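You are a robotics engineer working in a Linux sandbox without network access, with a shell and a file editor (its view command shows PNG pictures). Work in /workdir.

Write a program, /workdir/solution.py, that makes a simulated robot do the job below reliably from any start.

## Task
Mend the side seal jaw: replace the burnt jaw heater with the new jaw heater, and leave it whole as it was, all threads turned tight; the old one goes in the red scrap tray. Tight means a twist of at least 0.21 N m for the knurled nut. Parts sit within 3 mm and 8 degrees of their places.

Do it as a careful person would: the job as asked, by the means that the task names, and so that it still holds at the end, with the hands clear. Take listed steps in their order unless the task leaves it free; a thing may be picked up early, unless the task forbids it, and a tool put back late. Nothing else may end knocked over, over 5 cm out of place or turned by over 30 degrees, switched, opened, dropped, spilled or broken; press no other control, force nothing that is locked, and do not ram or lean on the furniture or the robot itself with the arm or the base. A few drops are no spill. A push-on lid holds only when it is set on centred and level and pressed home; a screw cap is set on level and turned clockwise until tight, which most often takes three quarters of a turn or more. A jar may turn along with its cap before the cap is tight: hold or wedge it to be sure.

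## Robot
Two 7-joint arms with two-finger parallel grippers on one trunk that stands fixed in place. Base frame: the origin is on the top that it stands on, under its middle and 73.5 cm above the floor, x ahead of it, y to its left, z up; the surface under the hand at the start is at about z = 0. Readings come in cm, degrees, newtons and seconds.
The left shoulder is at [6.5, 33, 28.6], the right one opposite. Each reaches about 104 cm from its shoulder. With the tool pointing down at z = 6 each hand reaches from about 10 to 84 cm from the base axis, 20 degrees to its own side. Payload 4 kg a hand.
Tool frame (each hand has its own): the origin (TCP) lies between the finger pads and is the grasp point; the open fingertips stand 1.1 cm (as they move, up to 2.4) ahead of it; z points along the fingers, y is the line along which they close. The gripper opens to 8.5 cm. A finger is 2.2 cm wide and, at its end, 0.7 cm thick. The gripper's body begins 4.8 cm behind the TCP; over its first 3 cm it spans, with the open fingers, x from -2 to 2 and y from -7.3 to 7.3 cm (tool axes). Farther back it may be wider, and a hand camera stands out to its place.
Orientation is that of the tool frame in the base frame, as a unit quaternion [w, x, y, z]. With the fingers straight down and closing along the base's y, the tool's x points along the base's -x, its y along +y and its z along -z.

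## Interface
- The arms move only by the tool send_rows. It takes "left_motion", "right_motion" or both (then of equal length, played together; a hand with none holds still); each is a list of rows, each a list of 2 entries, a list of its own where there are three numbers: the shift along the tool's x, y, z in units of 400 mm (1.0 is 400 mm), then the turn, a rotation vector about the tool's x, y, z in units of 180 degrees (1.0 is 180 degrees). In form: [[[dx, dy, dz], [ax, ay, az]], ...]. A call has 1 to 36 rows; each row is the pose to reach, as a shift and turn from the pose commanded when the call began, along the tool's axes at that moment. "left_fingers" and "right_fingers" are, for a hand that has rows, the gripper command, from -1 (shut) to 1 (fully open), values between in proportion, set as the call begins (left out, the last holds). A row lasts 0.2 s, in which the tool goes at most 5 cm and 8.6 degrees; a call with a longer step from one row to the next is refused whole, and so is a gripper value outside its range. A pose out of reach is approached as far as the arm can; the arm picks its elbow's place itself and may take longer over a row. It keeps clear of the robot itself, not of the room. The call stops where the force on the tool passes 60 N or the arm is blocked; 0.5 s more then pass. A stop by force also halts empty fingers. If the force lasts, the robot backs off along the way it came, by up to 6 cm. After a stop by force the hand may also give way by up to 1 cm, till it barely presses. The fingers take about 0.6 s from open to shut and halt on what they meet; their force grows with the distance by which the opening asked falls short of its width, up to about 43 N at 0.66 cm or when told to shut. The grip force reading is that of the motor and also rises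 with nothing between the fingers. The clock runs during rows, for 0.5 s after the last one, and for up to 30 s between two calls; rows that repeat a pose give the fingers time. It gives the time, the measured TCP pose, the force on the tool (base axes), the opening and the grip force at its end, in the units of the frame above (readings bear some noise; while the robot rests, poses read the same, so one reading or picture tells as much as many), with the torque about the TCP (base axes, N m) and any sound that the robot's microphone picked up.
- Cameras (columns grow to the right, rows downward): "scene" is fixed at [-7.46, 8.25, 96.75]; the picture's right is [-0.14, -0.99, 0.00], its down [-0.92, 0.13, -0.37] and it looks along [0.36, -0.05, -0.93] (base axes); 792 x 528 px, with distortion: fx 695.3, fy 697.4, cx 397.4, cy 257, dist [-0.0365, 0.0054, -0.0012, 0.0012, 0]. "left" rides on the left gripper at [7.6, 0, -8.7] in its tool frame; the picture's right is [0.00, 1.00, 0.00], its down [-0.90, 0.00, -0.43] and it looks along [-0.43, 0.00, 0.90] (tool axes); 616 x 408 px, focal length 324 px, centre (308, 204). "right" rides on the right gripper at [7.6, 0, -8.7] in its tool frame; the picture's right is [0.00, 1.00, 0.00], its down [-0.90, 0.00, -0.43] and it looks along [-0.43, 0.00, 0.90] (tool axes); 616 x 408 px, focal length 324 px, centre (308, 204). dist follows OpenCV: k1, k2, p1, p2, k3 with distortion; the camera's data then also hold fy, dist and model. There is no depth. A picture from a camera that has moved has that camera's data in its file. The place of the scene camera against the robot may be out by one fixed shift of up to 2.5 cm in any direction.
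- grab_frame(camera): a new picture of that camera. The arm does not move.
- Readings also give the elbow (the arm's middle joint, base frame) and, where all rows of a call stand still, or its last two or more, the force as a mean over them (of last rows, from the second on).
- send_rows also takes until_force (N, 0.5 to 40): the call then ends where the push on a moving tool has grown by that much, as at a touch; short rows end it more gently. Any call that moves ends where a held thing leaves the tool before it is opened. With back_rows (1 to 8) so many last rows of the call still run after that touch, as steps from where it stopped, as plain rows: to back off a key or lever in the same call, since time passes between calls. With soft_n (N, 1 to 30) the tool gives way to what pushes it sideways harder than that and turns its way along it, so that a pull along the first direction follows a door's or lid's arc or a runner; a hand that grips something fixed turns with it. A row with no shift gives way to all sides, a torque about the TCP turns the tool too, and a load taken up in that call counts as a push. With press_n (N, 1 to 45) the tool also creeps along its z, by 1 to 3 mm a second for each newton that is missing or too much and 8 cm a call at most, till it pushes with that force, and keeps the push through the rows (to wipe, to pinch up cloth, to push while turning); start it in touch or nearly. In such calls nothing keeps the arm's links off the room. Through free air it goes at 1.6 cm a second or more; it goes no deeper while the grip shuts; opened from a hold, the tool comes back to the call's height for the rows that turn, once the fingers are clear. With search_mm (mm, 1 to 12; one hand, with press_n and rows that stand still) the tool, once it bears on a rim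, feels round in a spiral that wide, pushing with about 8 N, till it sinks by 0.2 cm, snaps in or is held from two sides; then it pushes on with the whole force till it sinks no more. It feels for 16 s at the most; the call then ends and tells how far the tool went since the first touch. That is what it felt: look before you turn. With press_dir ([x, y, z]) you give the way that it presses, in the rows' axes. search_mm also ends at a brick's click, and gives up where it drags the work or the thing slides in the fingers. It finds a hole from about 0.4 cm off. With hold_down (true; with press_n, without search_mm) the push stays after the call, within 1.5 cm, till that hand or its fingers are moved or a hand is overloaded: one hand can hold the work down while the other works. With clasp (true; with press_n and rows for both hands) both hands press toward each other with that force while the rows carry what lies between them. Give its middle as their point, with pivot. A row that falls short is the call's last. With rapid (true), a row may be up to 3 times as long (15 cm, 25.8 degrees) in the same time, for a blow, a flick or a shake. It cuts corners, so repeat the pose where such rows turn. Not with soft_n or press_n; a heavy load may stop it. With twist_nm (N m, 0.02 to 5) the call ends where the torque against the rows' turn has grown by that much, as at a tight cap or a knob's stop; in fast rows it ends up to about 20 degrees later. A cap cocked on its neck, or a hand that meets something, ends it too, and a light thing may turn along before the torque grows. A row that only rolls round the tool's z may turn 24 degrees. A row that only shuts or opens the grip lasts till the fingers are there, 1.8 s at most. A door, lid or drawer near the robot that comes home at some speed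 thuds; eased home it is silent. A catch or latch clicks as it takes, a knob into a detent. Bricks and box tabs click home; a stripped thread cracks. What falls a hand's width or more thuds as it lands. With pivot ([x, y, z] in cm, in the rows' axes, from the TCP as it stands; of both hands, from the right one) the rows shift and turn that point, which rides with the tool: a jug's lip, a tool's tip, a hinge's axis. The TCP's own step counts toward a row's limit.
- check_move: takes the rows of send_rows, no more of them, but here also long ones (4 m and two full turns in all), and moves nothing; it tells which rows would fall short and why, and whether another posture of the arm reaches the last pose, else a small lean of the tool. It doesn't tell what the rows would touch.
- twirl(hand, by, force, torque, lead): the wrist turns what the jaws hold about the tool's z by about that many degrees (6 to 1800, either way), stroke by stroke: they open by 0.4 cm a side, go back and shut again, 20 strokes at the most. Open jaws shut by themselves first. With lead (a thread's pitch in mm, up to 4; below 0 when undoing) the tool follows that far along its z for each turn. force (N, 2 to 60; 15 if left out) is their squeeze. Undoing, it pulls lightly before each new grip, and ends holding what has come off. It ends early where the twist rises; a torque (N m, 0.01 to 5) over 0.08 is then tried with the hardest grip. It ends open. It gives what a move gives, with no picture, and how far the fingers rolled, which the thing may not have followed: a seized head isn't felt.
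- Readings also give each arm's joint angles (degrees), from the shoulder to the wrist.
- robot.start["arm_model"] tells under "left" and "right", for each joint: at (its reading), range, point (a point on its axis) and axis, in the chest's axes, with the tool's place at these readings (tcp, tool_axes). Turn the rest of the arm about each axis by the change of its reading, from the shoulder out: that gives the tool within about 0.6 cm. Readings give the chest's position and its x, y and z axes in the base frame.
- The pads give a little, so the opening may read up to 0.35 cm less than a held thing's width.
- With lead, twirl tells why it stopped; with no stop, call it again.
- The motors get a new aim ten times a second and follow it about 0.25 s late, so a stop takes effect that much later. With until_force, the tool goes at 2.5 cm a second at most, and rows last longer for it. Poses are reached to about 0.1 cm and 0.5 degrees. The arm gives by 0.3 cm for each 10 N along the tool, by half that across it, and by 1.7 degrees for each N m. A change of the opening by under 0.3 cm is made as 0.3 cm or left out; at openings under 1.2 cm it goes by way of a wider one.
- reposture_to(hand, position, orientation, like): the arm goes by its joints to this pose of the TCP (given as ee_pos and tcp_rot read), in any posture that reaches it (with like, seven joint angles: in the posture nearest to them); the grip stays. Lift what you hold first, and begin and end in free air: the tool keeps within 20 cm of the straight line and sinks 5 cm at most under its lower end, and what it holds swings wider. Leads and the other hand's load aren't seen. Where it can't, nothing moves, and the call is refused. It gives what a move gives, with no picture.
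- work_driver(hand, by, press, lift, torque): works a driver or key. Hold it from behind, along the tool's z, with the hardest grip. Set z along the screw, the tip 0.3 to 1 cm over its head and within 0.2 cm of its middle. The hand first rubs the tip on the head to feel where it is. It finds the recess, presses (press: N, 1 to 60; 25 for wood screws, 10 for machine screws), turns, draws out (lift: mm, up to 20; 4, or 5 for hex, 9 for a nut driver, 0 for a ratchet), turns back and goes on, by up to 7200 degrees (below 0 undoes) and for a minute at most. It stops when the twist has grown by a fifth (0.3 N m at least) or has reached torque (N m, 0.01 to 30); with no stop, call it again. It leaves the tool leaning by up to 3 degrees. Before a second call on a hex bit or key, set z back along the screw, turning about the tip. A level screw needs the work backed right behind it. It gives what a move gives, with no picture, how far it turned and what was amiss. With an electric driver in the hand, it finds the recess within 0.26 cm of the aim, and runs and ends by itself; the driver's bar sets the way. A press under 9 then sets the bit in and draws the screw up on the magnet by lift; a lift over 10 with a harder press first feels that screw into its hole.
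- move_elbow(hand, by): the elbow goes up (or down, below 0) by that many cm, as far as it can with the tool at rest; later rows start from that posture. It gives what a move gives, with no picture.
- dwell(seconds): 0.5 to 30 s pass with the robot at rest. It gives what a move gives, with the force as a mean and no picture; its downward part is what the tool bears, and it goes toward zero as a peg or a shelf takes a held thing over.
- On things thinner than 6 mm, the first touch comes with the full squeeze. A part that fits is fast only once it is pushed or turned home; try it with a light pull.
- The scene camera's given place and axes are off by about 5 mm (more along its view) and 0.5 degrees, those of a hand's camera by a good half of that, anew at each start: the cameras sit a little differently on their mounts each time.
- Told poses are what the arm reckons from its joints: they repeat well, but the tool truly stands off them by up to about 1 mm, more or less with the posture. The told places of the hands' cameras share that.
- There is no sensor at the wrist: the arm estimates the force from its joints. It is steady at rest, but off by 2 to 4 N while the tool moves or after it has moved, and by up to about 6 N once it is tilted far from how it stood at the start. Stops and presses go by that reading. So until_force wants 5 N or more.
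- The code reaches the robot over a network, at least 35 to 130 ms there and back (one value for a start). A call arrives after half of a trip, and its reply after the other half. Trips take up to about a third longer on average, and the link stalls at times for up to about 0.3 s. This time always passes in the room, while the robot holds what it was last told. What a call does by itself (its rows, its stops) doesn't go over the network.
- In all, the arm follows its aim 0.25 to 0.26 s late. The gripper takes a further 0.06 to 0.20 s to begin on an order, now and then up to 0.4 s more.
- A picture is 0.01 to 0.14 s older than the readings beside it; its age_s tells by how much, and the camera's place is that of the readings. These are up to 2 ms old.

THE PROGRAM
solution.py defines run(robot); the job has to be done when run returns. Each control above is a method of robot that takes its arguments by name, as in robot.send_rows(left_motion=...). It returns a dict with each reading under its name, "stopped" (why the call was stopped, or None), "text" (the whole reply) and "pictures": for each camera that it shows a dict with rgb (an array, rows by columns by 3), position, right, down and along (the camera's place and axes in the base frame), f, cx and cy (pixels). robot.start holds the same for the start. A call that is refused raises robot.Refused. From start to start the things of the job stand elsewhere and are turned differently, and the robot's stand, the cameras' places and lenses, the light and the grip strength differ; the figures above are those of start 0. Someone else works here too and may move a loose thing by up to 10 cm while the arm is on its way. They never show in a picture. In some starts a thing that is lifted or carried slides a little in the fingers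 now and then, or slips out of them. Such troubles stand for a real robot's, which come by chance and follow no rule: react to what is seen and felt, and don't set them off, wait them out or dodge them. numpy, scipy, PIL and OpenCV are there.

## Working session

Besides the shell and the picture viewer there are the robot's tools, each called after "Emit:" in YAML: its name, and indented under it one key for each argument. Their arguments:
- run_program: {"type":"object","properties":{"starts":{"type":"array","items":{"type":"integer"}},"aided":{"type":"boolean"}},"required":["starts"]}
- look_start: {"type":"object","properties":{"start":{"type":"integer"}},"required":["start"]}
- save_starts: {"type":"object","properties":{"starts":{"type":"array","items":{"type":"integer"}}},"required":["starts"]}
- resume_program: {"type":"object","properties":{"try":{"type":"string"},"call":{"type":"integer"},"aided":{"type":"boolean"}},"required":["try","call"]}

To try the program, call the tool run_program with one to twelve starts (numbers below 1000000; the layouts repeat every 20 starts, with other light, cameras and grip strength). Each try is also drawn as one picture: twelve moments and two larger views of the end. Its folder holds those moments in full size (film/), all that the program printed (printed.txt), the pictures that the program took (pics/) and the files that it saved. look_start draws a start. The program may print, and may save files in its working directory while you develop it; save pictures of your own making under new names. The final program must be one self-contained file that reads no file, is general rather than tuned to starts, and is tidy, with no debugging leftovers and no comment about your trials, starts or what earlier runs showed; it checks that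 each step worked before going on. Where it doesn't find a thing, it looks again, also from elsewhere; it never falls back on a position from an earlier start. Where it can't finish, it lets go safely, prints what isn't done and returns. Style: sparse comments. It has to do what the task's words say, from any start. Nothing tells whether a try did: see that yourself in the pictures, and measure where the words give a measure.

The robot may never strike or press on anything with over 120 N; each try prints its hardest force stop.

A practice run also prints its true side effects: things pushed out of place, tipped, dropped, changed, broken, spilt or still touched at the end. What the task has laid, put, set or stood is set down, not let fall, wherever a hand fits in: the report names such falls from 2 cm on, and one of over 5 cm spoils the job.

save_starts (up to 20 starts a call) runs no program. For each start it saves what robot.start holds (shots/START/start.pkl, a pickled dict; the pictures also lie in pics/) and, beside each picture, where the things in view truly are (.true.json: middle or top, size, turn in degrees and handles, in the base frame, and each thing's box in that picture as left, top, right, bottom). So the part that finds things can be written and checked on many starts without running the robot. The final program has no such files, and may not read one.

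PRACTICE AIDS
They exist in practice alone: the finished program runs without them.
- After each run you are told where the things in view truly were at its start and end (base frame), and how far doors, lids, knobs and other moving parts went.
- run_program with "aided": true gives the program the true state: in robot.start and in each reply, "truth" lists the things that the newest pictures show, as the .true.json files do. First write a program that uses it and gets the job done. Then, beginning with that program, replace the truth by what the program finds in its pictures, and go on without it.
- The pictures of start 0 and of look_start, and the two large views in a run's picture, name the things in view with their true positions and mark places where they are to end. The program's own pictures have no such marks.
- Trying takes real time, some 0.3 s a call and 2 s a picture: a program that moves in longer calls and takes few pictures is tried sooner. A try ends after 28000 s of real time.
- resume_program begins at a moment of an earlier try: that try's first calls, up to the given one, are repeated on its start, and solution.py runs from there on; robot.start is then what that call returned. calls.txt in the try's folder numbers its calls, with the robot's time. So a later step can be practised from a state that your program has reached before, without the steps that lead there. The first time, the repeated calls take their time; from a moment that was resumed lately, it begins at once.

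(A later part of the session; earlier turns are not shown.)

```bash
cd /workdir && cat src/d_robot.py src/e_world.py
```

```text
# ---------------------------------------------------------------- the robot

class Link:
    """Passes calls on to the robot, keeps the newest readings and limits how long the job may go on."""

    def __init__(self, robot):
        self.robot, self.state, self.calls = robot, dict(robot.start), 0
        self.max_clock, self.max_calls = self.state['clock'] + 3000., 2500

    def call(self, name, **args):
        self.calls += 1
        if self.calls > self.max_calls or self.state['clock'] > self.max_clock:
            raise GiveUp('it is taking too long')
        try:
            reply = getattr(self.robot, name)(**args)
        except self.robot.Refused as why:
            raise Failed(f'refused: {why}') from None
        self.state.update(reply)
        trace(self, name, args, reply)  #dbg
        return reply


class Arm:
    UPPER, FORE, WRIST = 42.08, 31.43, 30.95

    def __init__(self, link, side):
        self.link, self.side, self.mount, self.used = link, side, Pose(), False
        self.sign = 1 if side == 'left' else -1
        self.shoulder = np.array([6., 33. * self.sign, 28.6])

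    def reading(self, name):
        return self.link.state[f'{self.side}_{name}']

    @property
    def pose(self):
        return Pose(self.reading('ee_pos'), Rot.from_quat(np.roll(self.reading('tcp_rot'), -1)).as_matrix())

    @property
    def gap(self):
        return self.reading('finger_gap')

    @property
    def wound_up(self):
        """Whether the shoulder's joints have wandered toward their limits."""
        return np.abs(self.reading('joint angles'))[[0, 2]].max() > 130

    def posture(self, tool):
        """Joint angles with the elbow up, and the distance from shoulder to wrist."""
        w = tool.p - self.WRIST * tool.R[:, 2] - self.shoulder
        d = np.linalg.norm(w)
        q4 = np.arccos(np.clip((d * d - self.UPPER ** 2 - self.FORE ** 2) / (2 * self.UPPER * self.FORE), -1, 1))
        q2 = np.arccos(w[2] / d) - np.arctan2(self.FORE * np.sin(q4), self.UPPER + self.FORE * np.cos(q4))
        q1, q2, q4 = bearing(w), np.degrees(q2), np.degrees(q4)
        M = (turn('z', q1) @ turn('y', q2 + q4)).T @ tool.R @ np.diag([-1., -1., 1.])
        q5, q6, q7 = bearing(M[:, 2]), np.degrees(np.arccos(np.clip(M[2, 2], -1, 1))), bearing([-M[2, 0], M[2, 1]])
        return np.array([-self.sign * q1, q2, 0., q4, self.sign * q5, q6, self.sign * q7]), d

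    def margin(self, tool):
        """How far a pose lies inside the arm's reach, roughly in cm."""
        q, d = self.posture(tool)
        return min(d - 24.8, 73. - d, (112 - q[5]) / 4, (q[5] - 4) / 2, (165 - abs(q[6])) / 6, (130 - abs(q[4])) / 6)

    def elbow(self, tool):
        q = self.posture(tool)[0]
        return self.shoulder + turn('z', -self.sign * q[0]) @ turn('y', q[1]) @ (self.UPPER * UP)

    def forearm(self, tool):
        """Points under the forearm, in the tool frame."""
        line = np.linspace(tool.p - self.WRIST * tool.R[:, 2], self.elbow(tool), 8)
        return tool.inverse().apply(np.vstack(line[:, None] + disc([0, 0], 4.5, 4.5) - 5 * UP))

    def easy_yaw(self, p):
        """The yaw at which the last joint is in mid range."""
        return bearing(p - self.shoulder) + 180

    def ease(self, p):
        return self.margin(down(p, self.easy_yaw(p)))

    def stations(self):
        """High places from which the arm sees its side of the bench."""
        return [at_height(self.shoulder + radius * heading(self.sign * angle), 36) for radius, angle in ((42, -25), (56, -25), (56, 10), (42, 25))]

    def view(self):
        picture = self.link.call('grab_frame', camera=self.side)['pictures'][self.side]
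        return View(picture, self.pose, self.gap, self.mount)

    def send(self, rows, gap=None, **options):
        """Plays rows of shifts and turns; returns why it stopped, if it did."""
        rows = [[[float(v) / 40 for v in shift], [float(v) / 180 for v in twist]] for shift, twist in rows]
        if gap is not None:
            options[f'{self.side}_fingers'] = float(np.clip(gap / 4.25 - 1, -1, 1))
        return self.link.call('send_rows', **{f'{self.side}_motion': rows}, **options)['stopped']

    def follow(self, poses, step=3., gap=None, **options):
        """Goes through the poses along straight lines."""
        rows = []
        for a, b in zip([self.pose] + poses, poses):
            twist = Rot.from_matrix(a.R.T @ b.R).as_rotvec()
            n = int(max(np.linalg.norm(b.p - a.p) / step, a.angle_to(b) / 7.8)) + 1
            rows += [a.nudged(np.r_[a.R.T @ (b.p - a.p), twist] * t) for t in np.arange(1, n + 1) / n]
        for k in range(0, len(rows), 36):
            steps = [self.pose.inverse() * row for row in rows[k:k + 36]]
            stop = self.send([(s.p, Rot.from_matrix(s.R).as_rotvec(degrees=True)) for s in steps], gap, **options)
            if stop:
                return stop
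        return None

    def route(self, goal):
        """Poses from here to the goal that keep off the shoulder and the trunk and turn the way that the last joint allows."""
        ends = (self.pose, goal)
        (yaw0, pitch0), (yaw1, pitch1) = map(yaw_pitch, ends)
        a, b = wrap(yaw0 - self.easy_yaw(ends[0].p)), wrap(yaw1 - self.easy_yaw(goal.p))
        swing = abs(wrap(self.easy_yaw(goal.p) - self.easy_yaw(ends[0].p)))
        n = int(max(apart(goal.p, ends[0].p) / 2.8, np.hypot(abs(b - a) + swing, pitch1 - pitch0) / 7.5)) + 1
        poses = []
        for t in np.arange(n + 1) / n:
            p = ends[0].p + (goal.p - ends[0].p) * t
            for centre, radius in ((self.shoulder, 28), (0, 17)):
                p = kept_off(p, centre, min(radius, *(apart(end.p, centre) for end in ends)))
            poses.append(down(p, self.easy_yaw(p) + a + (b - a) * t, pitch0 + (pitch1 - pitch0) * t))
        return poses

    def repose(self, tool):
        self.link.call('reposture_to', hand=self.side, position=[float(v) for v in tool.p],
                       orientation=[float(v) for v in np.roll(Rot.from_matrix(tool.R).as_quat(), 1)],
                       like=[float(v) for v in self.posture(tool)[0]])

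    def lift_elbow(self):
        sag = float(self.elbow(self.pose)[2] - self.reading('elbow')[2])
        if sag > 4:
            with contextlib.suppress(Failed):
                self.link.call('move_elbow', hand=self.side, by=sag)

    def fingers(self, gap):
        return self.send([STILL], gap)

    def roll(self, deg, sink=0., gap=None):
        """Turns about the tool's axis, clockwise seen from above; the fingers move first."""
        n = int(abs(deg) / 23.5) + 1
        return self.send([STILL] + [([0, 0, sink * t], [0, 0, deg * t]) for t in np.arange(1, n + 1) / n], gap)


# ---------------------------------------------------------------- what is known about the bench

class Thing:
    """Its seat is its pose on its base, which is another thing or an arm; with no base, in the robot's frame."""
    round, rests, turns = False, (np.eye(3),), (0,)

    def __init__(self, name, shape, solid=None):
        self.name, self.shape, self.solid = name, shape, Model(solid or shape)
        self.base, self.seat, self.level, self.lost = None, None, True, False

    @property
    def pose(self):
        return self.seat if self.base is None else self.base.pose * self.seat

    def seats(self):
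        return []

    def resting(self, R):
        """The pose in which it lies on the table at the origin, turned by R."""
        return Pose(-min((corners(prism) @ R[2]).min() for prism in self.shape) * UP, R)


class Part(Thing):
    """A thing to handle. Its axis is the long one, or the one it is round about; holds are places along that.

    Home is its pose on the jaw; on the way there it first meets the jaw entry cm higher up.
    """

    def __init__(self, name, shape, axis, holds, rests, jaw, home, entry):
        super().__init__(name, shape)
        self.axis, self.round, self.holds, self.rests = axis, axis == 2, holds, rests
        self.base, self.seat, self.jaw, self.home, self.entry = jaw, home, jaw, home, entry
        self.other_seats, self.jammed, self.fell, self.tries = [], False, False, 0

    @property
    def berth(self):
        return self.home

    def seats(self):
        return [(self.jaw, self.berth)] + self.other_seats

    def turns_needed(self, pose):
        """Quarter turns from this pose to upright."""
        if pose.R[2, 2] > 0.7:
            return 0
        return 1 if (abs(pose.R[2, self.axis]) < 0.7) == self.round else 2


class Nut(Part):
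    """It takes so many strokes of the wrist over the length of the thread; engaged counts those that it is on by."""
    STROKES, THREAD = 15, 0.6
    engaged = STROKES

    @property
    def berth(self):
        return self.home.raised(self.THREAD * (1 - self.engaged / self.STROKES))


class Bench:
    """A plan of the bench: where bare table has been seen, where something unknown stands, and how high the known things are."""
    CELL, CORNER, SIZE, TALL = 0.5, np.array([-30., -85.]), (280, 360), 27.

    def __init__(self, things):
        self.things, self.models = things, {}
        self.cells = np.concatenate([np.moveaxis(np.indices(self.SIZE), 0, -1) * self.CELL + self.CORNER, np.zeros(self.SIZE + (1,))], -1)
        self.bare, self.covered = np.zeros(self.SIZE, np.uint8), np.zeros(self.SIZE, np.uint8)
        self.robot = (apart(self.cells, 0) < 9) | (apart(np.abs(self.cells), np.array([6, 33, 0])) < 7.5)

    def parts_on(self, base):
        return [thing for thing in self.things if thing.base is base]

    def model(self, thing):
        """The model of a thing with all that sits on it."""
        parts = self.parts_on(thing)
        key = (thing.name, *[(part.name, *np.round(part.seat.p, 2)) for part in parts])
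        if key not in self.models:
            self.models[key] = Model(sum((moved(part.shape, *part.seat.p[::2]) for part in parts), thing.shape))
        return self.models[key]

    def prisms_of(self, part):
        """Which prisms are the part's in the model of its base."""
        if part.base is None:
            return None
        before = itertools.takewhile(lambda other: other is not part, self.parts_on(part.base))
        return len(part.base.shape) + sum(len(other.shape) for other in before) + np.arange(len(part.shape))

    def standing(self, but=None):
        return [thing for thing in self.things if but not in (thing, thing.base or thing) and not thing.lost and not isinstance(thing.base, Arm)]

    def known(self, but=None):
        return [(self.model(thing) if thing.base is None else thing.solid, thing.solid, thing.pose) for thing in self.standing(but)]

    def absorb(self, view):
        known = np.zeros_like(view.clear)
        for thing in self.standing():
            known |= view.outline(thing.shape, thing.pose)
        uv, usable = view.pixels(self.cells), 1 - grown(known | 1 - view.clear, 8)
        self.bare |= sample(view.clear * (1 - view.thing), uv) > 0.8
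        self.covered |= sample(usable * view.thing * (view.tints['green'] < 0.7), uv) > 0.8

    def at(self, plan, points):
        index = np.clip(np.round((points[..., :2] - self.CORNER) / self.CELL).astype(int), 0, np.array(self.SIZE) - 1)
        return plan[index[..., 0], index[..., 1]]

    def heights(self, slack=0., but=None):
        unknown = cv2.morphologyEx(self.covered & 1 - self.bare, cv2.MORPH_CLOSE, np.ones((5, 5), np.uint8))
        plan = np.maximum(cv2.morphologyEx(unknown, cv2.MORPH_OPEN, np.ones((9, 9), np.uint8)), self.robot).astype(np.float32) * self.TALL
        for thing in self.standing(but):
            for prism in thing.solid.shape:
                points, mask = thing.pose.apply(corners(prism)), np.zeros(self.SIZE, np.uint8)
                hull = cv2.convexHull(np.round((points[:, 1::-1] - self.CORNER[::-1]) / self.CELL * 16).astype(np.int32))
                plan = np.maximum(plan, cv2.fillConvexPoly(mask, hull, 1, shift=4) * np.float32(points[:, 2].max()))
        return grown(plan, int(round(slack / self.CELL)))

    def lowest(self, heights, points, tool):
        """The least height of the TCP at which these points of the tool frame clear the heights."""
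        points = tool.apply(points)
        return float((self.at(heights, points) - points[:, 2]).max() + tool.p[2])

    def room(self):
        """How far each cell is from anything but bare table."""
        bare = cv2.morphologyEx(self.bare, cv2.MORPH_CLOSE, np.ones((7, 7), np.uint8)) & (self.heights() == 0) & (self.cells[..., 0] > 6)
        return cv2.distanceTransform(bare, cv2.DIST_L2, 5) * self.CELL

    def places(self, thing, centre, radius, step):
        """Points on which a thing could lie."""
        points = disc(centre, radius, step)
        if isinstance(thing, Part):
            table = cv2.erode(cv2.morphologyEx(self.bare, cv2.MORPH_CLOSE, np.ones((51, 51), np.uint8)), np.ones((7, 7), np.uint8))
            points = points[(self.at(table, points) > 0) & (points[:, 0] > 2)]
            points[:, 2] = self.at(self.heights(but=thing), points)
        return points[points[:, 2] < 14]

    def fits_in(self, part, pose):
        """Whether a part could be there without sinking into the table or into another thing."""
        points = pose.raised(0.3).apply(self.model(part).points)
        sunk = [points[:, 2] < -0.1] + [thing.solid.contains(thing.pose.inverse().apply(points)) for thing in self.standing(part)]
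        return np.any(sunk, 0).mean() < 0.15
```

```bash
cd /workdir && sed -n 1,260p src/f_job.py
```

```text
# ---------------------------------------------------------------- moving and looking

class Worker:
    """Moves one arm at a time over the bench and keeps track of the things on it. The first arm is the main one."""

    def __init__(self, robot, bases, parts):
        self.link, self.bases, self.bench = Link(robot), bases, Bench(bases + parts)
        self.arms = [Arm(self.link, 'left'), Arm(self.link, 'right')]

    @property
    def held(self):
        return next(iter(self.bench.parts_on(self.arm)), None)

    def lose(self, part):
        part.seat, part.base, part.level, part.lost, part.fell = part.pose, None, False, True, True

    def check(self, stop, expected=False):
        """Raises if what was held has gone, or if the move was stopped when it should not have been."""
        part = self.held
        if part and ('left the tool' in (stop or '') or self.arm.gap < 0.8):
            self.lose(part)
            raise Failed(f'the {part.name} slipped out of the fingers')
        if stop and not expected:
            raise Failed(stop)
        return stop

    def moving_points(self, gap=None):
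        points = hand_points(max(self.arm.gap, gap or 0))
        return np.vstack([points, self.held.seat.apply(self.bench.model(self.held).points[::3])]) if self.held else points

    def travel(self, goal, gap=None):
        """Goes to a pose in free air, no higher than the things on the way require."""
        arm, gap = self.arm, None if self.held else gap
        if apart(goal.p, arm.pose.p) > 0.8 or arm.pose.angle_to(goal) > 5:
            if arm.wound_up:
                self.unwind()
            start, route, points, heights = arm.pose, arm.route(goal), self.moving_points(gap), np.maximum(self.bench.heights(2.5), 1.5)
            z = maximum_filter1d([self.bench.lowest(heights, points, pose) + 2 for pose in route], 3)
            z = np.maximum(z, min(start.p[2], goal.p[2]) if self.held else [pose.p[2] for pose in route])
            z = np.minimum(np.maximum.accumulate(z), np.maximum.accumulate(z[::-1])[::-1])
            route = [Pose(at_height(pose.p, height), pose.R) for pose, height in zip(route, z)]
            if z[0] > start.p[2] + 0.3:
                self.check(arm.follow([start.raised(z[0] - start.p[2])], 1.2 if self.held else 2.5))
            self.pass_through(route[1:] + [goal] * bool(z[-1] <= goal.p[2]), gap)
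        for tolerance in (0.12, 0.2, 0.4):
            opened = gap is None or abs(arm.gap - gap) < 0.35
            if np.linalg.norm(arm.pose.p - goal.p) < tolerance and arm.pose.angle_to(goal) < 5 * tolerance and opened:
                break
            self.check(arm.follow([arm.pose] * (not opened) + [goal], 2, gap))
        if np.linalg.norm(arm.pose.p - goal.p) > 0.6:
            raise Failed('the arm fell short')

    def pass_through(self, poses, gap):
        """The elbow sags while the tool leans, so then it is lifted every few steps."""
        if all(pose.R[2, 2] < -0.95 for pose in poses):
            return self.check(self.arm.follow(poses, gap=gap))
        for k in range(0, len(poses), 5):
            self.check(self.arm.follow(poses[k:k + 5], gap=gap))
            self.arm.lift_elbow()

    def unwind(self):
        """Brings the arm back to its plain posture, high over the bench."""
        arm = self.arm
        self.check(arm.follow([arm.pose.raised(max(0, 38 - arm.pose.p[2]))], 1.5))
        arm.repose(self.viewpoint(at_height(arm.pose.p, 40), [arm.easy_yaw(arm.pose.p)]))
        self.check(None)

    def touch(self, goal, step=0.2, force=6):
        """Goes on slowly; tells whether something was met on the way."""
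        return bool(self.check(self.arm.follow([goal], step, until_force=force), expected=True))

    def lower_onto(self, tool):
        """Lowers the held part till it bears, as it should at this pose. The force reading drifts, so an early stop has to come twice."""
        for _ in range(3):
            before, met = self.arm.pose.p[2], self.touch(tool.raised(-0.9))
            if not met or not tool.p[2] + 0.5 < self.arm.pose.p[2] < before - 0.3:
                break
        return met and self.arm.pose.p[2] < tool.p[2] + 1.2

    def stand_by(self):
        p = at_height(self.arm.shoulder + 34 * heading(self.arm.sign * 40), 36)
        self.travel(down(p, self.arm.easy_yaw(p)))

    def use(self, arm):
        if arm is not self.arm and not self.held:
            self.stand_by()
            self.arm = arm
            if not arm.used:
                arm.used = True
                self.calibrate()

    def look(self, pressing=False):
        """Takes a picture, and notes where a held part now sits in the fingers."""
        view, part = self.arm.view(), self.held
        if part:
            self.measure_hold(part, view.despite(self.bench.known()), not pressing)
            view.hide(part.shape, part.pose)
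        self.bench.absorb(view)
        return view

    def measure_hold(self, part, view, may_swing):
        tool, model = self.arm.pose, self.bench.model(part)
        slid = [Pose(part.seat.p + z * UP, part.seat.R) for z in (0, -0.4, 0.4, 0.8, 1.2)]
        pose, score = best_fit(model, [tool * grip for grip in slid], [view], SLIDING, axes=tool.R)
        if may_swing and view.support(model, pose) < 0.7:
            swung = [tool * Pose(R=turn('y', a)) * grip for a in (0, 7, -7, 15, -15) for grip in slid[::2]]
            other, better = best_fit(model, swung, [view], SWINGING, axes=tool.R)
            if better > max(score + 0.08, 0.4):
                pose, score = other, better
        flipped = False
        if isinstance(part, Nut):
            # the hub's rim is faint, so the pose that has it on top gets a head start
            other, better = best_fit(model, [tool * grip * Pose(R=turn('x', 180)) for grip in slid], [view], SLIDING, axes=tool.R)
            flipped = better > max(score + 0.03 - 0.07 * pose.R[2, 2], 0.45)
            note(f'flip {flipped} {better - score:.2f}', part, other, better)  #dbg
            pose = other if flipped else pose
        note('hold', part, pose, score, view, model)  #dbg
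        if view.support(model, pose) > 0.3:
            grip = tool.inverse() * pose
            part.seat = Pose(grip.p * [1, 0, 1], grip.R)
        if flipped:
            raise Failed(f'the {part.name} is the other way up')

    def viewpoint(self, p, yaws):
        """A pose within reach at or near p, clear of everything below."""
        heights, points, p, options = self.bench.heights(1.5), self.moving_points(8.5), kept_off(p, 0, 13), []
        inward = heading(bearing(self.arm.shoulder - p)) * np.sign(apart(p, self.arm.shoulder) - 42)
        for back, (rank, yaw) in itertools.product((0, 3, 6, 10, 15, 22, 30, 40), enumerate(yaws)):
            tool = down(kept_off(p + back * inward, 0, 13), yaw)
            rise = max(0, self.bench.lowest(heights, points, tool) + 1.5 - p[2])
            tool = tool.raised(rise)
            options.append((back + rise + 2 * rank + 20 * max(0, 1.5 - self.arm.margin(tool)), tool))
        return min(options, key=lambda option: option[0])[1]

    def look_at(self, thing):
        pose, easy = thing.pose, self.arm.easy_yaw(thing.pose.p)
        axis = pose.R[:, 2 if thing.round else 0]
        if abs(axis[2]) > 0.7:
            yaws = easy + np.array([0, 45, -45, 90, -90, 135, -135])
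        else:
            yaws = easy + wrap(bearing(axis) - easy, 180) + np.array([0, 0, 180])
        p = at_height(pose.p, 2 * pose.p[2] + 8 if isinstance(thing, Part) else 20)
        if self.held:
            p += 5 * heading(yaws[0] + 90) + 3 * UP
        self.travel(self.viewpoint(p, yaws), 5.5)
        return self.look()

    def look_round(self, p, swings=(-100, 0, 100)):
        """Pictures of what lies under p from several sides."""
        views, easy = [], self.arm.easy_yaw(p)
        for swing in swings[::1 if wrap(yaw_pitch(self.arm.pose)[0] - self.arm.easy_yaw(self.arm.pose.p)) < 0 else -1]:
            self.travel(self.viewpoint(p, [easy + swing]), 8.5)
            views.append(self.look())
        return views

    def calibrate(self):
        """Finds how the camera sits on the hand from pictures of a known thing."""
        arm = self.arm
        thing = max(self.bases, key=lambda base: min(arm.ease(at_height(base.pose.p, 21)), 2))
        model, views = self.bench.model(thing), self.look_round(at_height(thing.pose.p, 29), [0])
        if not self.sight(thing, views[0]):
            self.locate(thing)
        views += self.look_round(at_height(thing.pose.p, 21), (-70, 0, 70))
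        for x, y in itertools.product((0, 0.5, -0.5), repeat=2):
            for view in views:
                view.camera = view.told
            pose = fit(model, thing.seat.nudged([x, y, 0, 0, 0, 0]), views, ON_TABLE, (10, 8, 6, 4, 3, 2, 2), mount_freedom=(0.4,) * 3 + (0.5,) * 3)
            note('calibrate', thing, pose, min(rating(model, pose, [view]) for view in views), views[-1], model)  #dbg
            if min(rating(model, pose, [view]) for view in views) > 0.55:
                thing.seat, arm.mount = pose, views[0].told.inverse() * views[0].camera
                return
        raise Failed(f'the pictures of the {thing.name} do not agree')

    def guesses(self, thing, views, centre, radius, step, any_side=False):
        """Rough poses for a thing around a centre, turned by up to a quarter turn from how it last lay."""
        places, found = self.bench.places(thing, centre, radius, step), []
        for R in [turn('z', bearing(thing.seat.R[:, 0])) @ rest for rest in thing.rests] if any_side else [thing.seat.R]:
            yaws = np.zeros(1) if thing.round and abs(R[2, 2]) > 0.9 else np.arange(-90, 90, 7.5)
            found += sweep(self.bench.model(thing), thing.resting(R), views, places, yaws, step)
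        seats = [base.pose * seat for base, seat in thing.seats()] if any_side else []
        return found + [pose for pose in seats if apart(pose.p, centre) < radius]

    def sight(self, thing, view):
        """Finds a thing that lies level near where it was; tells whether it did."""
        model, views = self.bench.model(thing), [view.despite(self.bench.known(thing))]
        pose, score = best_fit(model, [thing.seat * flat([0, 0, 0], yaw) for yaw in thing.turns], views, ON_TABLE)
        if score < 0.68 or apart(pose.p, thing.seat.p) > 0.6:
            pose, score = best_fit(model, [pose] + self.guesses(thing, views, thing.seat.p, 13, 0.5), views, ON_TABLE, 1.2)
        note('sight', thing, pose, score, views[0], model)  #dbg
        if score > 0.48:
            thing.seat = pose
        return score > 0.48

    def examine(self, part):
        """Finds from three sides how a part lies after a fall; tells whether it did."""
        model, known = self.bench.model(part), self.bench.known(part)
        views = [view.despite(known) for view in self.look_round(part.seat.p + 12 * UP)]
        pose, score = best_fit(model, [part.seat] + self.guesses(part, views, part.seat.p, 4, 0.3, True), views, ON_TABLE, 0.6)
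        note('examine', part, pose, score, views[-1], model)  #dbg
        for base, seat in part.seats():
            if score > 0.4 and np.linalg.norm((base.pose * seat).p - pose.p) < 0.4 and pose.R[2, 2] > 0.9:
                part.base, part.seat, part.level, part.lost = base, seat, True, False
                return True
        leaning, better = leaning_fit(model, pose, views)
        note('leaning', part, leaning, better, views[-1], model)  #dbg
        level = better < score + 0.1
        if not level:
            pose, score = leaning, better
        seen = sorted(view.evidence(model, pose)[0] for view in views)[-2]
        note(f'seen {seen:.0f} {self.bench.fits_in(part, pose)}', part, pose, score)  #dbg
        if score * ramp(seen, 0, 18) < (0.42 if level else 0.55) or not self.bench.fits_in(part, pose):
            return False
        part.seat, part.level, part.lost = pose, level, False
        return True

    def shows(self, part, view):
        """Whether a picture from close by shows the part where it should be; corrects the place a little."""
        whole = part.base or part
        model, view = self.bench.model(whole), view.despite(self.bench.known(whole))
        pose, score = best_fit(model, [whole.seat], [view], (0.3, 0.3, 0.001, 0.01, 0.01, 1.5), 0.5 * (whole is part))
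        support = view.support(model, pose, self.bench.prisms_of(part))
        note(f'shows {part.name} {support:.2f}', whole, pose, score, view, model)  #dbg
        if support < 0.35 or apart(pose.p, whole.seat.p) > 0.9:
            return False
        whole.seat = pose
        return True

    def locate(self, base):
        """Looks at the jaw, the holder or the tray till it stands where it was expected; returns the last picture."""
        for _ in range(4):
            before, view = base.seat, self.look_at(base)
            if not self.sight(base, view):
                self.search(base)
            elif apart(base.seat.p, before.p) < 1.5 and base.seat.angle_to(before) < 15:
                return view
        raise Failed(f'the {base.name} does not stay put')

    def find(self, part):
        """Makes sure where a part is."""
        if part.base is None and not part.lost:
            before = part.seat
            unmoved = part.level and self.sight(part, self.look_at(part)) and apart(part.seat.p, before.p) < 1
            if not unmoved and not self.examine(part):
                part.seat, part.lost = before, True
        if part.lost:
            self.search(part)
        if part.base is not None:
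            self.locate(part.base)

    def use_for(self, p):
        self.use(max(self.arms, key=lambda arm: min(arm.ease(p), 1 + (arm is self.arms[0]))))

    def search(self, thing):
        """Looks for a thing around its last place, then all over the bench."""
        last, model, tried = thing.seat, self.bench.model(thing), []
        spots = [at_height(base.pose.p, 26) for base in self.bases] + [p for arm in self.arms for p in arm.stations()]
        spots = [at_height(last.p, 24)] + sorted((p for p in spots if apart(p, last.p) > 8), key=lambda p: apart(p, last.p))
        for index, p in enumerate(spots):
            with contextlib.suppress(Failed):
```

```bash
cd /workdir && sed -n 261,500p src/f_job.py
```

```text
                self.use_for(p)
                thing.seat = last
                views = [view.despite(self.bench.known(thing)) for view in self.look_round(p)]
                found = [best_fit(model, [guess], views, ON_TABLE) for guess in self.guesses(thing, views, p, 35, 0.5, True)]
                looks = 0
                for pose, score in sorted(found, key=lambda entry: -entry[1]):
                    worth = score > (0.22 if apart(pose.p, last.p) < 12 else 0.4 if index < 4 else 0.3)
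                    if not worth or looks == 2 or any(apart(pose.p, other) < 2.5 for other in tried):
                        continue
                    note('candidate', thing, pose, score, views[-1], model)  #dbg
                    tried.append(pose.p)
                    self.use_for(pose.p + 8 * UP)
                    thing.seat, looks = pose, looks + 1
                    if self.examine(thing) if isinstance(thing, Part) else self.sight(thing, self.look_at(thing)):
                        return
        thing.seat = last
        raise Failed(f'the {thing.name} is nowhere to be seen')


# ---------------------------------------------------------------- handling

class Handler(Worker):
    """Takes parts, turns them over and puts them down. A move is a tool pose, an opening and the pitch to let go with."""

    def width(self, part, grip):
        q = grip.apply(self.bench.model(part).points)
        q = q[(np.abs(q[:, 0]) < 1.1) & (np.abs(q[:, 2] - 0.5) < 1.85)]
        return float(np.ptp(q[:, 1])) if len(q) else 0.

    def bottom(self, part, pose):
        return float(pose.apply(self.bench.model(part).points)[:, 2].min())

    def grasps(self, arm, part, pose, pitch, holds, offsets):
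        """Tool poses that close across the part's axis, the easiest first."""
        axis, easy = pose.R[:, part.axis], arm.easy_yaw(pose.p)
        if part.round and abs(axis[2]) > 0.97:
            yaws = easy + np.array(sorted(range(-150, 151, 15), key=abs))
        else:
            along = axis if part.round or abs(axis[2]) < 0.7 else pose.R[:, 2]
            yaws = easy + wrap(bearing(along) - easy, 180) + np.array([0, 180])
        floor, tips = self.bottom(part, pose) + 0.2, hand_points(2)
        for hold, offset, yaw in itertools.product(holds, offsets, yaws):
            tool = down(pose.p + hold * axis, yaw, pitch).nudged([offset, 0, 0.5 * abs(np.sin(np.radians(pitch))) - 1.75, 0, 0, 0])
            yield tool.raised(max(0, floor - tool.apply(tips)[:, 2].min()))

    def workable(self, arm, tool, gap, heights, margin):
        return (min(arm.margin(tool), arm.margin(tool.raised(8)) + 0.5) > margin
                and self.bench.lowest(heights, np.vstack([hand_points(gap), arm.forearm(tool)]), tool) < tool.p[2] + 0.02)

    def moves(self, arm, part, pose, heights, pitches, holds, margin=0.7, cramped=True):
        """Workable moves, if need be off centre or shallow; a change of pitch has to help the part upright."""
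        for lift, (pitch, release) in itertools.product((0, 0.5, 1) if cramped else [0], pitches):
            for tool in self.grasps(arm, part, pose, pitch, holds, (0, 0.4, -0.4, 0.7, -0.7) if cramped else [0]):
                after = down(tool.p, yaw_pitch(tool)[0], release) * tool.inverse() * pose
                if pitch != release and (part.turns_needed(after) >= part.turns_needed(pose) or after.p[2] > tool.p[2]):
                    continue
                width, tool = self.width(part, tool.inverse() * pose), tool.raised(lift)
                if width < 1 or lift and self.width(part, tool.raised(0.7).inverse() * pose) < width - 0.1:
                    continue
                for gap in (width + 2.2, width + 1.2):
                    if gap < 8.5 and self.workable(arm, tool, gap, heights, margin):
                        yield tool, gap, release
                        break

    def onward_moves(self, arm, part, pose, heights, **limits):
        """The moves that come next: the usual ones for an upright part, else those that turn it over."""
        if part.turns_needed(pose) == 0:
            return self.moves(arm, part, pose, heights, [(0, 0)], part.holds[:1], **limits)
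        holds = part.holds[:1] if part.round else part.holds[1:]
        return self.moves(arm, part, pose, heights, [(-55, 35), (35, -55), (-62, 28), (28, -62)], holds, **limits)

    def plain_moves(self, arm, part, pose, heights, **limits):
        return self.moves(arm, part, pose, heights, [(pitch, pitch) for pitch in (0, -30, 25, -55)], part.holds, **limits)

    def choose(self, part, moves):
        """The first move, or a later one if the part has been missed before."""
        moves = list(itertools.islice(moves, part.tries // 2 + 1))
        return moves[-1] if moves else None

    def approach(self, part, tool, gap):
        """Brings the open fingers round a part and makes sure that it is there; on every other try the grip alone tells."""
        part.tries += 1
        self.travel(tool.raised(3.5), gap)
        if self.touch(tool, 0.5, 10):
            part.level = part.base is not None
            raise Failed(f'the fingers met something above the {part.name}')
        before = part.pose.p
        if not self.shows(part, self.look()) and part.tries % 2:
            raise Failed(f'the {part.name} is not between the fingers')
        tool = Pose(tool.p + part.pose.p - before, tool.R)
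        if np.linalg.norm(tool.p - self.arm.pose.p) > 0.15:
            self.check(self.arm.follow([tool]))

    def close_on(self, part):
        """Grips a part, which the fingers turn square to themselves."""
        opening, grips = self.arm.gap, []
        self.arm.fingers(0)
        loose = self.arm.pose.inverse() * part.pose
        for across in sorted((loose.R[:, k] for k in range(3) if k != part.axis), key=lambda v: -abs(v[1])):
            square = Rot.align_vectors([[0, np.sign(across[1]) or 1, 0]], [across])[0].as_matrix()
            grips += [Pose(loose.p * [1, 0, 1], square @ loose.R)] * bool(abs(across[1]) > 0.35 or not grips)
        for grip in grips:
            if abs(self.arm.gap - self.width(part, grip) + 0.05) < 0.45 < self.arm.gap:
                part.base, part.seat, part.tries = self.arm, grip, 0
                return
        self.arm.fingers(max(opening, self.arm.gap + 1))
        self.check(self.arm.follow([self.arm.pose.raised(4)], 1.2))
        self.lose(part)
        raise Failed(f'the fingers did not close on the {part.name}')

    def let_go(self, part, base=None, seat=None):
        self.arm.fingers(self.arm.gap + (1.1 if base and part.round else 1.8))
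        part.base, part.seat, part.fell = base, seat or part.pose, False

    def free_spot(self, part, pitch):
        """A tool pose nearby that sets the held part on bare table, where the main arm can go on with it."""
        arm, main, start, room = self.arm, self.arms[0], self.arm.pose, self.bench.room()
        points, yaw = self.bench.model(part).points[::4], yaw_pitch(start)[0]
        bottom = self.bottom(part, down([0, 0, 0], 0, pitch) * part.seat)
        spots = disc(start.p, 70, 1.5)
        spots = spots[(self.bench.at(room, spots) > 3) & np.all([np.abs(apart(spots, a.shoulder) - 45) < 20 for a in (arm, main)], 0)]
        spots = spots[np.argsort(apart(spots, start.p))][:700]
        for clear, margin in ((3, 2.5), (1.5, 1)):
            heights = self.bench.heights(margin)
            for spot, swing in itertools.product(spots, (0, 30, -30, 60, -60, 90, -90, 120, -120, 150, -150, 180)):
                tool = down(at_height(spot, -bottom), yaw + swing, pitch)
                tool.p[:2] -= (tool.R @ part.seat.p)[:2]
                pose = tool * part.seat
                if (self.bench.at(room, pose.apply(points)).min() > clear and self.workable(arm, tool.raised(1), arm.gap + 2, heights, margin)
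                        and next(self.onward_moves(main, part, pose, heights, margin=margin, cramped=False), None)):
                    return tool
        raise Failed(f'there is no room for the {part.name}')

    def put_down(self, part, pitch=None):
        """Sets the held part on the table, with the pitch nearest to the given one that has its axis level or upright."""
        def squared(pitch):
            return pitch + wrap(bearing(part.seat.R[::-2, part.axis]) - pitch, 90)
        pitch = squared(yaw_pitch(self.arm.pose)[1] if pitch is None else pitch)
        tool = self.free_spot(part, pitch)
        self.travel(tool.raised(3))
        self.look()
        tool = down(tool.p, yaw_pitch(tool)[0], squared(pitch))
        tool = tool.raised(-self.bottom(part, tool * part.seat))
        if tool.angle_to(self.arm.pose) > 2:
            self.check(self.arm.follow([tool.raised(2.5)]))
        if not self.lower_onto(tool):
            self.bench.bare[apart(self.bench.cells, part.pose.p) < 4] = 0
            raise Failed(f'the {part.name} did not meet the table')
        self.let_go(part)
        part.level = abs(pitch) < 20 and part.seat.R[2, 2] > 0.99
        if part.level:
            part.seat = flat(at_height(part.seat.p, part.resting(np.eye(3)).p[2]), bearing(part.seat.R[:, 0]))

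    def improve(self, part, turn_over=True):
        """One move toward upright, in the open and within the main arm's reach for a part that lies awkwardly."""
        for slack, arm in itertools.product((0.5, 0), self.arms):
            heights = self.bench.heights(slack, part)
            moves = self.plain_moves(arm, part, part.pose, heights)
            if turn_over and part.level and part.turns_needed(part.pose):
                moves = itertools.chain(self.onward_moves(arm, part, part.pose, heights), moves)
            move = self.choose(part, moves)
            if move:
                self.use(arm)
                self.approach(part, *move[:2])
                self.close_on(part)
                return self.put_down(part, move[2])
        part.level = False
        self.drag(part)

    def drags(self, part):
        """Arms, tool poses and shifts that draw a part over free ground to where it can be gripped."""
        pose, points = part.pose, part.pose.apply(self.bench.model(part).points)
        ground, near, roomy = (self.bench.heights(slack, part) for slack in (0, 0.5, 1))
        for cramped, length, angle in itertools.product((False, True), (3, 4, 6, 9, 12), range(0, 360, 15)):
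            path = [d * heading(bearing(part.jaw.pose.R[:, 0]) + angle) for d in np.arange(length + 1)]
            if max(self.bench.at(ground, points + shift).max() for shift in path[2:]) > points[:, 2].min() + 0.4:
                continue
            end = Pose(pose.p + path[-1], pose.R)
            if not any(next(self.plain_moves(arm, part, end, near if cramped else roomy, cramped=cramped), None) for arm in self.arms):
                continue
            for arm, pitch, swing in itertools.product(self.arms, (0, -20, 20), sorted(range(-150, 151, 15), key=abs)):
                tool = down(pose.p, arm.easy_yaw(pose.p) + swing, pitch).nudged([0, 0, -finger_reach(0), 0, 0, 0]).raised(0.6)
                if all(self.workable(arm, Pose(tool.p + shift, tool.R), 0, near, 0.7) for shift in path):
                    yield arm, tool, path[-1]
                    break

    def drag(self, part):
        """Draws a part that the fingers cannot get round into the open, with the fingertips on its top."""
        move = self.choose(part, self.drags(part))
        part.tries += 1
        if not move:
            raise Failed(f'the fingers cannot get at the {part.name}')
        arm, tool, shift = move
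        self.use(arm)
        self.travel(tool.raised(6), 0)
        self.touch(tool.raised(-1.8), 0.3)
        self.check(arm.follow([Pose(arm.pose.p + shift, tool.R)], 0.4, press_n=7, press_dir=(-arm.pose.R[2]).tolist()), expected=True)
        self.check(arm.follow([arm.pose.raised(4)], 1))
        part.seat = Pose(part.seat.p + shift * 0.8, part.seat.R)

    def seating_pose(self, part, yaw):
        """The tool pose that has the held part in its berth on the jaw; for a round part the yaw is free."""
        pose, grip = part.jaw.pose * part.berth, part.seat.inverse()
        return pose * flat([0, 0, 0], (yaw - yaw_pitch(pose * grip)[0]) * part.round) * grip

    def hover(self, base, where):
        """Takes the held part to a pose that depends on where a thing stands, and makes sure that it still stands there."""
        for _ in range(3):
            self.travel(where())
            before = base.seat
            if not self.sight(base, self.look()):
                self.locate(base)
            elif apart(base.seat.p, before.p) < 0.6:
                return
        raise Failed(f'the {base.name} does not stay put')

    def insert(self, part, yaw):
        """Lowers the held part into its berth, feeling for the way in."""
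        def above():
            return part.pose.p[2] - part.berth.p[2]
        for _ in range(3):
            self.hover(part.jaw, lambda: self.seating_pose(part, yaw()).raised(part.entry + 2))
            self.travel(self.seating_pose(part, yaw()).raised(part.entry + 1))
            for feel in (False, True):
                if feel and above() > 0:
                    self.check(self.arm.send([STILL] * 5, press_n=8, search_mm=5, press_dir=(-self.arm.pose.R[2]).tolist()), expected=True)
                met = self.touch(self.arm.pose.raised(-max(above(), 0) - 0.7))
                self.look(pressing=True)
                note(f'insert {feel} {met} {above():.2f}', part, part.pose)  #dbg
                if met and abs(above()) < 0.35:
                    return self.let_go(part, part.jaw, part.berth)
            self.check(self.arm.follow([self.arm.pose.raised(max(0, part.entry + 2 - above()))], 1))
        raise Failed(f'the {part.name} does not go in')
```

```bash
cd /workdir && cat src/g_mend.py; cat build.py; cat dev/x_inject.py
```

```text
# ---------------------------------------------------------------- the job

class Mender(Handler):
    def __init__(self, robot):
        upright, over, sides = np.eye(3), turn('x', 180), (turn('x', 90), turn('x', -90))
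        lying = (upright, turn('y', 90), turn('y', -90))
        self.jaw, self.holder, self.tray = Thing('jaw', JAW, JAW_SOLID), Thing('heater holder', HOLDER), Thing('scrap tray', TRAY, TRAY_WALLS)
        self.nuts = [Nut(f'{which} nut', NUT, 2, (0,), (upright, over, *sides), self.jaw, Pose([x, 0, 13.7]), 0.9)
                     for which, x in (('first', STUD), ('second', -STUD))]
        self.guard = Part('heat guard', GUARD, 0, (0, 3.5, -3.5), (upright, over, *sides), self.jaw, Pose([0, 0, 11.5]), 1.8)
        self.bar = Part('terminal bar', BAR, 0, (0, 3.5, -3.5), (upright, *sides), self.jaw, Pose([0, 0, 11.8]), 3.4)
        self.burnt, self.sound, self.new = (Part(name, heater_shape('steel', 'white'), 2, (2.65, 0, -2.5), lying, self.jaw, Pose([x, 0, 7.2]), 6.1)
                                            for name, x in (('burnt heater', BORE), ('sound heater', -BORE), ('new heater', 0)))
        self.new.base, self.new.seat = self.holder, Pose([SOCKETS[0], 0, 5])
        self.new.other_seats, self.holder.turns = [(self.holder, Pose([x, 0, 5])) for x in SOCKETS], (0, 180)
        super().__init__(robot, [self.jaw, self.holder, self.tray], [*self.nuts, self.guard, self.bar, self.burnt, self.sound, self.new])

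    def overview(self):
        """Pictures of the bench from high up, by both hands."""
        waiting = [(self.arms[1], (45, -18, 38)), (self.arms[0], (42, 20, 38))] * 2
        while waiting:
            arm, p = waiting.pop(0)
            try:
                arm.follow([arm.pose.raised(max(0, 37 - arm.pose.p[2]))], gap=8.5)
                arm.repose(down(p, 180))
            except Failed:
                continue
            waiting = [entry for entry in waiting if entry[0] is not arm]
            yield arm.view()
        for arm in self.arms:
            for p, swing in itertools.product(arm.stations(), (0, 110, -110)):
                arm.follow(arm.route(down(p, arm.easy_yaw(p) + swing))[1:])
                yield arm.view()

    def survey(self):
        views, scores = [], dict.fromkeys(self.bases, 0.)
        for view in self.overview():
            views.append(view)
            for thing in scores:
                model = self.bench.model(thing)
                guesses = sweep(model, Pose(), [view], disc([40, 0], 55, 0.8), np.arange(0, 360 if thing is self.holder else 180, 10.), 0.8)
                pose, score = best_fit(model, guesses, [view], ON_TABLE, 1.2)
                note('survey', thing, pose, score, view, model)  #dbg
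                if score > scores[thing]:
                    thing.seat, scores[thing] = pose, score
            if len(views) > 1 and min(scores.values()) > (0.66 if len(views) < 8 else 0.55):
                break
        if min(scores.values()) < 0.5:
            raise GiveUp(f'the {min(scores, key=scores.get).name} is nowhere to be seen')
        for view in views:
            self.bench.absorb(view)
        spots = [self.jaw.pose.apply(np.array([s * x, 0, z])) for s in (1, -1) for x, z in ((STUD, 15), (STUD, 22), (BORE, 11.6))]
        self.arms.sort(key=lambda arm: -min(3, *map(arm.ease, spots)))
        self.arm = self.arms[1]
        self.stand_by()
        self.arm.used = True

    def along_jaw(self):
        easy = self.arm.easy_yaw(self.jaw.pose.p)
        return easy + wrap(bearing(self.jaw.pose.R[:, 0]) - easy, 180)

    def wound_back(self, nut, deg):
        """The yaw from which the wrist can roll a stroke either way."""
        return self.arm.easy_yaw((self.jaw.pose * nut.home).p) + deg / 2

    def final_moves(self, part):
        """The moves by which the main arm takes a part off the jaw, or from elsewhere to where it belongs."""
        main, heights = self.arms[0], self.bench.heights(0.5, part)
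        if part.base is self.jaw:
            nut = part in self.nuts
            tool = down(part.pose.p + (part.holds[0] + 1.75) * UP, self.wound_back(part, -150) if nut else self.along_jaw())
            return [(tool, self.width(part, tool.inverse() * part.pose) + (1.1 if nut else 2))]
        if part is self.burnt:
            return self.plain_moves(main, part, part.pose, heights)
        if part.turns_needed(part.pose) or not part.level:
            return []
        moves = self.onward_moves(main, part, part.pose, heights * (part.base is None))
        carry = self.jaw.pose * part.home * part.pose.inverse()
        return moves if part.round else sorted(moves, key=lambda move: -min(main.margin(carry * move[0]), 2))

    def take(self, part):
        """Gets a part into the main hand, after putting it right if it lies awkwardly."""
        if self.held is part and self.arm is self.arms[0] and (part is self.burnt or part.seat.R[2, 2] < -0.95):
            return
        if self.held:
            self.put_down(self.held)
        for _ in range(6):
            self.find(part)
            if part.base is self.jaw:
                self.use(self.arms[0])
            move = self.choose(part, self.final_moves(part))
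            if move:
                self.use(self.arms[0])
                self.approach(part, *move[:2])
                return self.unscrew(part) if part in self.nuts and part.base is self.jaw else self.close_on(part)
            self.improve(part, part is not self.burnt)
        raise Failed(f'the {part.name} stays awkward')

    def stroke(self, nut, deg, grip):
        way = int(np.sign(deg))
        self.check(self.arm.roll(deg, way * nut.THREAD / nut.STROKES, grip))
        nut.engaged += way
        nut.seat = nut.berth
        self.check(self.arm.roll(-deg, gap=3.8))

    def unscrew(self, nut):
        for _ in range(5):
            while nut.engaged > 0:
                self.stroke(nut, -150, 2.1)
            self.check(self.arm.roll(-75, gap=2.1))
            self.close_on(nut)
            gripping = self.arm.pose
            if not self.touch(gripping.raised(1), 0.25, 8):
                return
            self.arm.follow([gripping])
            self.let_go(nut, self.jaw, nut.berth)
            self.check(self.arm.roll(75))
            nut.engaged = 2
        raise Failed(f'the {nut.name} does not come off')

    def take_off(self, part):
        for _ in range(4):
            if part.base is not None:
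                self.take(part)
                self.put_down(part)
            self.find(part)
            if part.base is None and part.pose.p[2] < 6:
                return self.use(self.arms[0])
            if part.base is None:
                self.improve(part)
        raise Failed(f'the {part.name} is not out of the way')

    def tell_heaters_apart(self):
        view = self.locate(self.jaw)
        ring = corners(rod(1.1, 3.64, 3.64)[0])
        light = [np.median(sample(view.light, view.pixels(part.pose.apply(ring))[None])) for part in (self.burnt, self.sound)]
        note(f'heads {light}', self.jaw, self.jaw.pose)  #dbg
        if min(light) > 0.75 * max(light):
            raise Failed('the heaters look alike')
        if light[0] > light[1]:
            self.burnt.home, self.sound.home = self.sound.home, self.burnt.home
        self.burnt.seat, self.sound.seat, self.new.home = self.burnt.home, self.sound.home, self.burnt.home
        self.burnt.shape = heater_shape('dark', 'dark')
        self.bench.models.clear()

    def in_tray(self, part):
        return part.base is None and (np.abs(self.tray.pose.inverse().apply(part.pose.p)) < [7.5, 5, 3.5]).all()

    def tray_pose(self, part):
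        """The tool pose that brings the held heater lowest into the tray, with its tip toward one end."""
        options, heights, points = [], self.bench.heights(0.5), self.moving_points(3.4)
        for yaw, pitch in itertools.product(bearing(self.tray.pose.R[:, 0]) + np.array([0, 180]), (0, -30, 30, -45)):
            tool = down([0, 0, 0], yaw, pitch)
            tip, axis = (tool * part.seat).apply(-4.3 * UP), (tool * part.seat).R[:, 2]
            tool.p = self.tray.pose.p - tip - 3.8 * heading(bearing(axis))
            tool.p[2] = self.bench.lowest(heights, points, tool)
            if axis[2] < 0.9:
                options.append(((tool * part.seat).p[2] + 10 * max(0, 1.5 - self.arm.margin(tool)), tool))
        return min(options, key=lambda option: option[0])[1]

    def scrap(self, part):
        for _ in range(4):
            if part.base is None:
                self.find(part)
            again = part.fell and part.tries < 3 and any(self.plain_moves(self.arms[0], part, part.pose, self.bench.heights(0, part)))
            if self.in_tray(part) and not again:
                return self.use(self.arms[0])
            self.take(part)
            self.hover(self.tray, lambda: self.viewpoint(self.tray.pose.p + 18 * UP, [yaw_pitch(self.tray_pose(part))[0]]))
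            tool = self.tray_pose(part)
            self.travel(tool.raised(2))
            self.lower_onto(tool)
            self.let_go(part)
            rest = part.resting(turn('z', bearing(part.seat.R[:, 2])) @ turn('y', 90))
            part.seat, part.level = Pose(at_height(self.tray.pose.p, 0.4) + rest.p, rest.R), False
            self.check(self.arm.follow([self.arm.pose.raised(7)], 1.5))
        raise Failed(f'the {part.name} is not in the tray')

    def install(self, part):
        if part.lost:
            self.find(part)
        if part.base is not self.jaw or part.jammed:
            self.take(part)
            part.jammed = False
            self.insert(part, functools.partial(self.wound_back, part, 142) if part in self.nuts else self.along_jaw)
        self.use(self.arms[0])
        if part in self.nuts:
            self.tighten(part)
        excess = self.height_on_jaw(part) - part.home.p[2]
        note(f'height {excess:.2f}', self.jaw, self.jaw.pose)  #dbg
        if abs(excess) > 0.35:
            part.seat, part.jammed = part.home.raised(excess), True
            raise Failed(f'the {part.name} is not down in its place')

    def height_on_jaw(self, part):
        """Measures how high a part sits on the jaw; takes it for lost if it is not there."""
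        view, model = self.locate(self.jaw), self.bench.model(part)
        poses = [fit(model, part.pose.raised(z), [view], (0.03, 0.03, 0.5, 0.01, 0.01, 0.5), (5, 3, 2)) for z in (0, 0.6, 1.2)]
        best = max(poses, key=lambda pose: view.support(model, pose) - 0.15 * abs(pose.p[2] - part.home.p[2]))
        note(f'heights {[(round(view.support(model, pose), 2), round(pose.p[2], 2)) for pose in poses]}', self.jaw, self.jaw.pose)  #dbg
        if view.support(model, best) < 0.2:
            self.lose(part)
            raise Failed(f'the {part.name} is not on the jaw')
        return best.p[2]

    def tighten(self, nut):
        for _ in range(3):
            self.locate(self.jaw)
            self.approach(nut, down(nut.pose.p + 1.75 * UP, self.wound_back(nut, 142)), 3.8)
            while nut.engaged < nut.STROKES:
                self.stroke(nut, 142, 2.5)
            stop = self.link.call('twirl', hand=self.arm.side, by=720, force=25, torque=0.4, lead=1)['stopped'] or ''
            if 'rose' in stop or 'too hard' in stop:
                return
        nut.jammed = True
        raise Failed(f'the {nut.name} does not get tight')

    def withdraw(self):
        """Puts down what is held and lifts the hand clear."""
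        self.link.max_clock, self.link.max_calls = self.link.state['clock'] + 300, self.link.calls + 100
            if self.held:
                self.put_down(self.held)
            if self.held:
                self.touch(Pose(at_height(self.arm.pose.p, 2), self.arm.pose.R), 0.5)
                self.let_go(self.held)
            self.arm.follow([self.arm.pose.raised(max(0, 33 - self.arm.pose.p[2]))], 2)

    def steps(self):
        steps = [('find the jaw, the heater holder and the tray', self.survey), ('measure the jaw', self.calibrate)]
        steps += [(f'take off the {part.name}', functools.partial(self.take_off, part)) for part in (*self.nuts, self.guard, self.bar)]
        steps += [('pick out the burnt heater', self.tell_heaters_apart), ('scrap the burnt heater', functools.partial(self.scrap, self.burnt))]
        return steps + [(f'fit the {part.name}', functools.partial(self.install, part)) for part in (self.new, self.bar, self.guard, *self.nuts)]

    def persist(self, step):
        for _ in range(8):
            try:
                return step()
            except Failed as why:
                print(f'{why}; trying again')
                oops(self, why)  #dbg
        raise GiveUp('it fails again and again')


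def run(robot):
    mender = Mender(robot)
    todo = mender.steps()
    todo = begin(mender, todo)  #dbg
    try:
        while todo:
            mark(mender, todo)  #dbg
            mender.persist(todo[0][1])
            todo.pop(0)
        print('The heater is replaced and both nuts are tight.')
    except Exception as why:
        print(f'Stopped: {why}. Not done: ' + '; '.join(name for name, _ in todo) + '.')
        oops(mender, why)  #dbg
    mender.withdraw()


"""build.py final | dev [state.pkl] [extra.py] [NAME=value ...]"""
import sys, glob, base64, re
src = ''.join(open(f).read() for f in sorted(glob.glob('/workdir/src/[a-y]_*.py')))
if sys.argv[1] == 'final':
    src = ''.join(l for l in src.splitlines(True) if not l.rstrip().endswith('#dbg'))
else:
    src += open('/workdir/src/z_debug.py').read()
    for a in sys.argv[2:]:
        if a.endswith('.pkl'): src += f"RESUME = '{base64.b64encode(open(a, 'rb').read()).decode()}'\nRESUME_CALL = {re.findall(r'state_([0-9]+)', a)[0]}\n"
        elif a.endswith('.py'): src += open(a).read()
        else: src += a + '\n'
compile(src, 'solution.py', 'exec'); open('/workdir/solution.py', 'w').write(src); print(len(src.splitlines()), 'lines')
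MAX_CLOCK = 2400
def experiment(job, todo):
    rng = seeded(job); parts = [*job.nuts, job.guard, job.bar, job.burnt, job.new]
    for k in rng.choice(6, 2, replace=False):
        part = parts[k]; nth = 1 if k > 3 else int(rng.integers(1, 3))
        PLAN[(part.name, nth)] = rng.uniform(10, 60) if k > 3 else rng.uniform(6, 24)
    log('PLAN', PLAN); print('PLAN', PLAN)
    return todo
```

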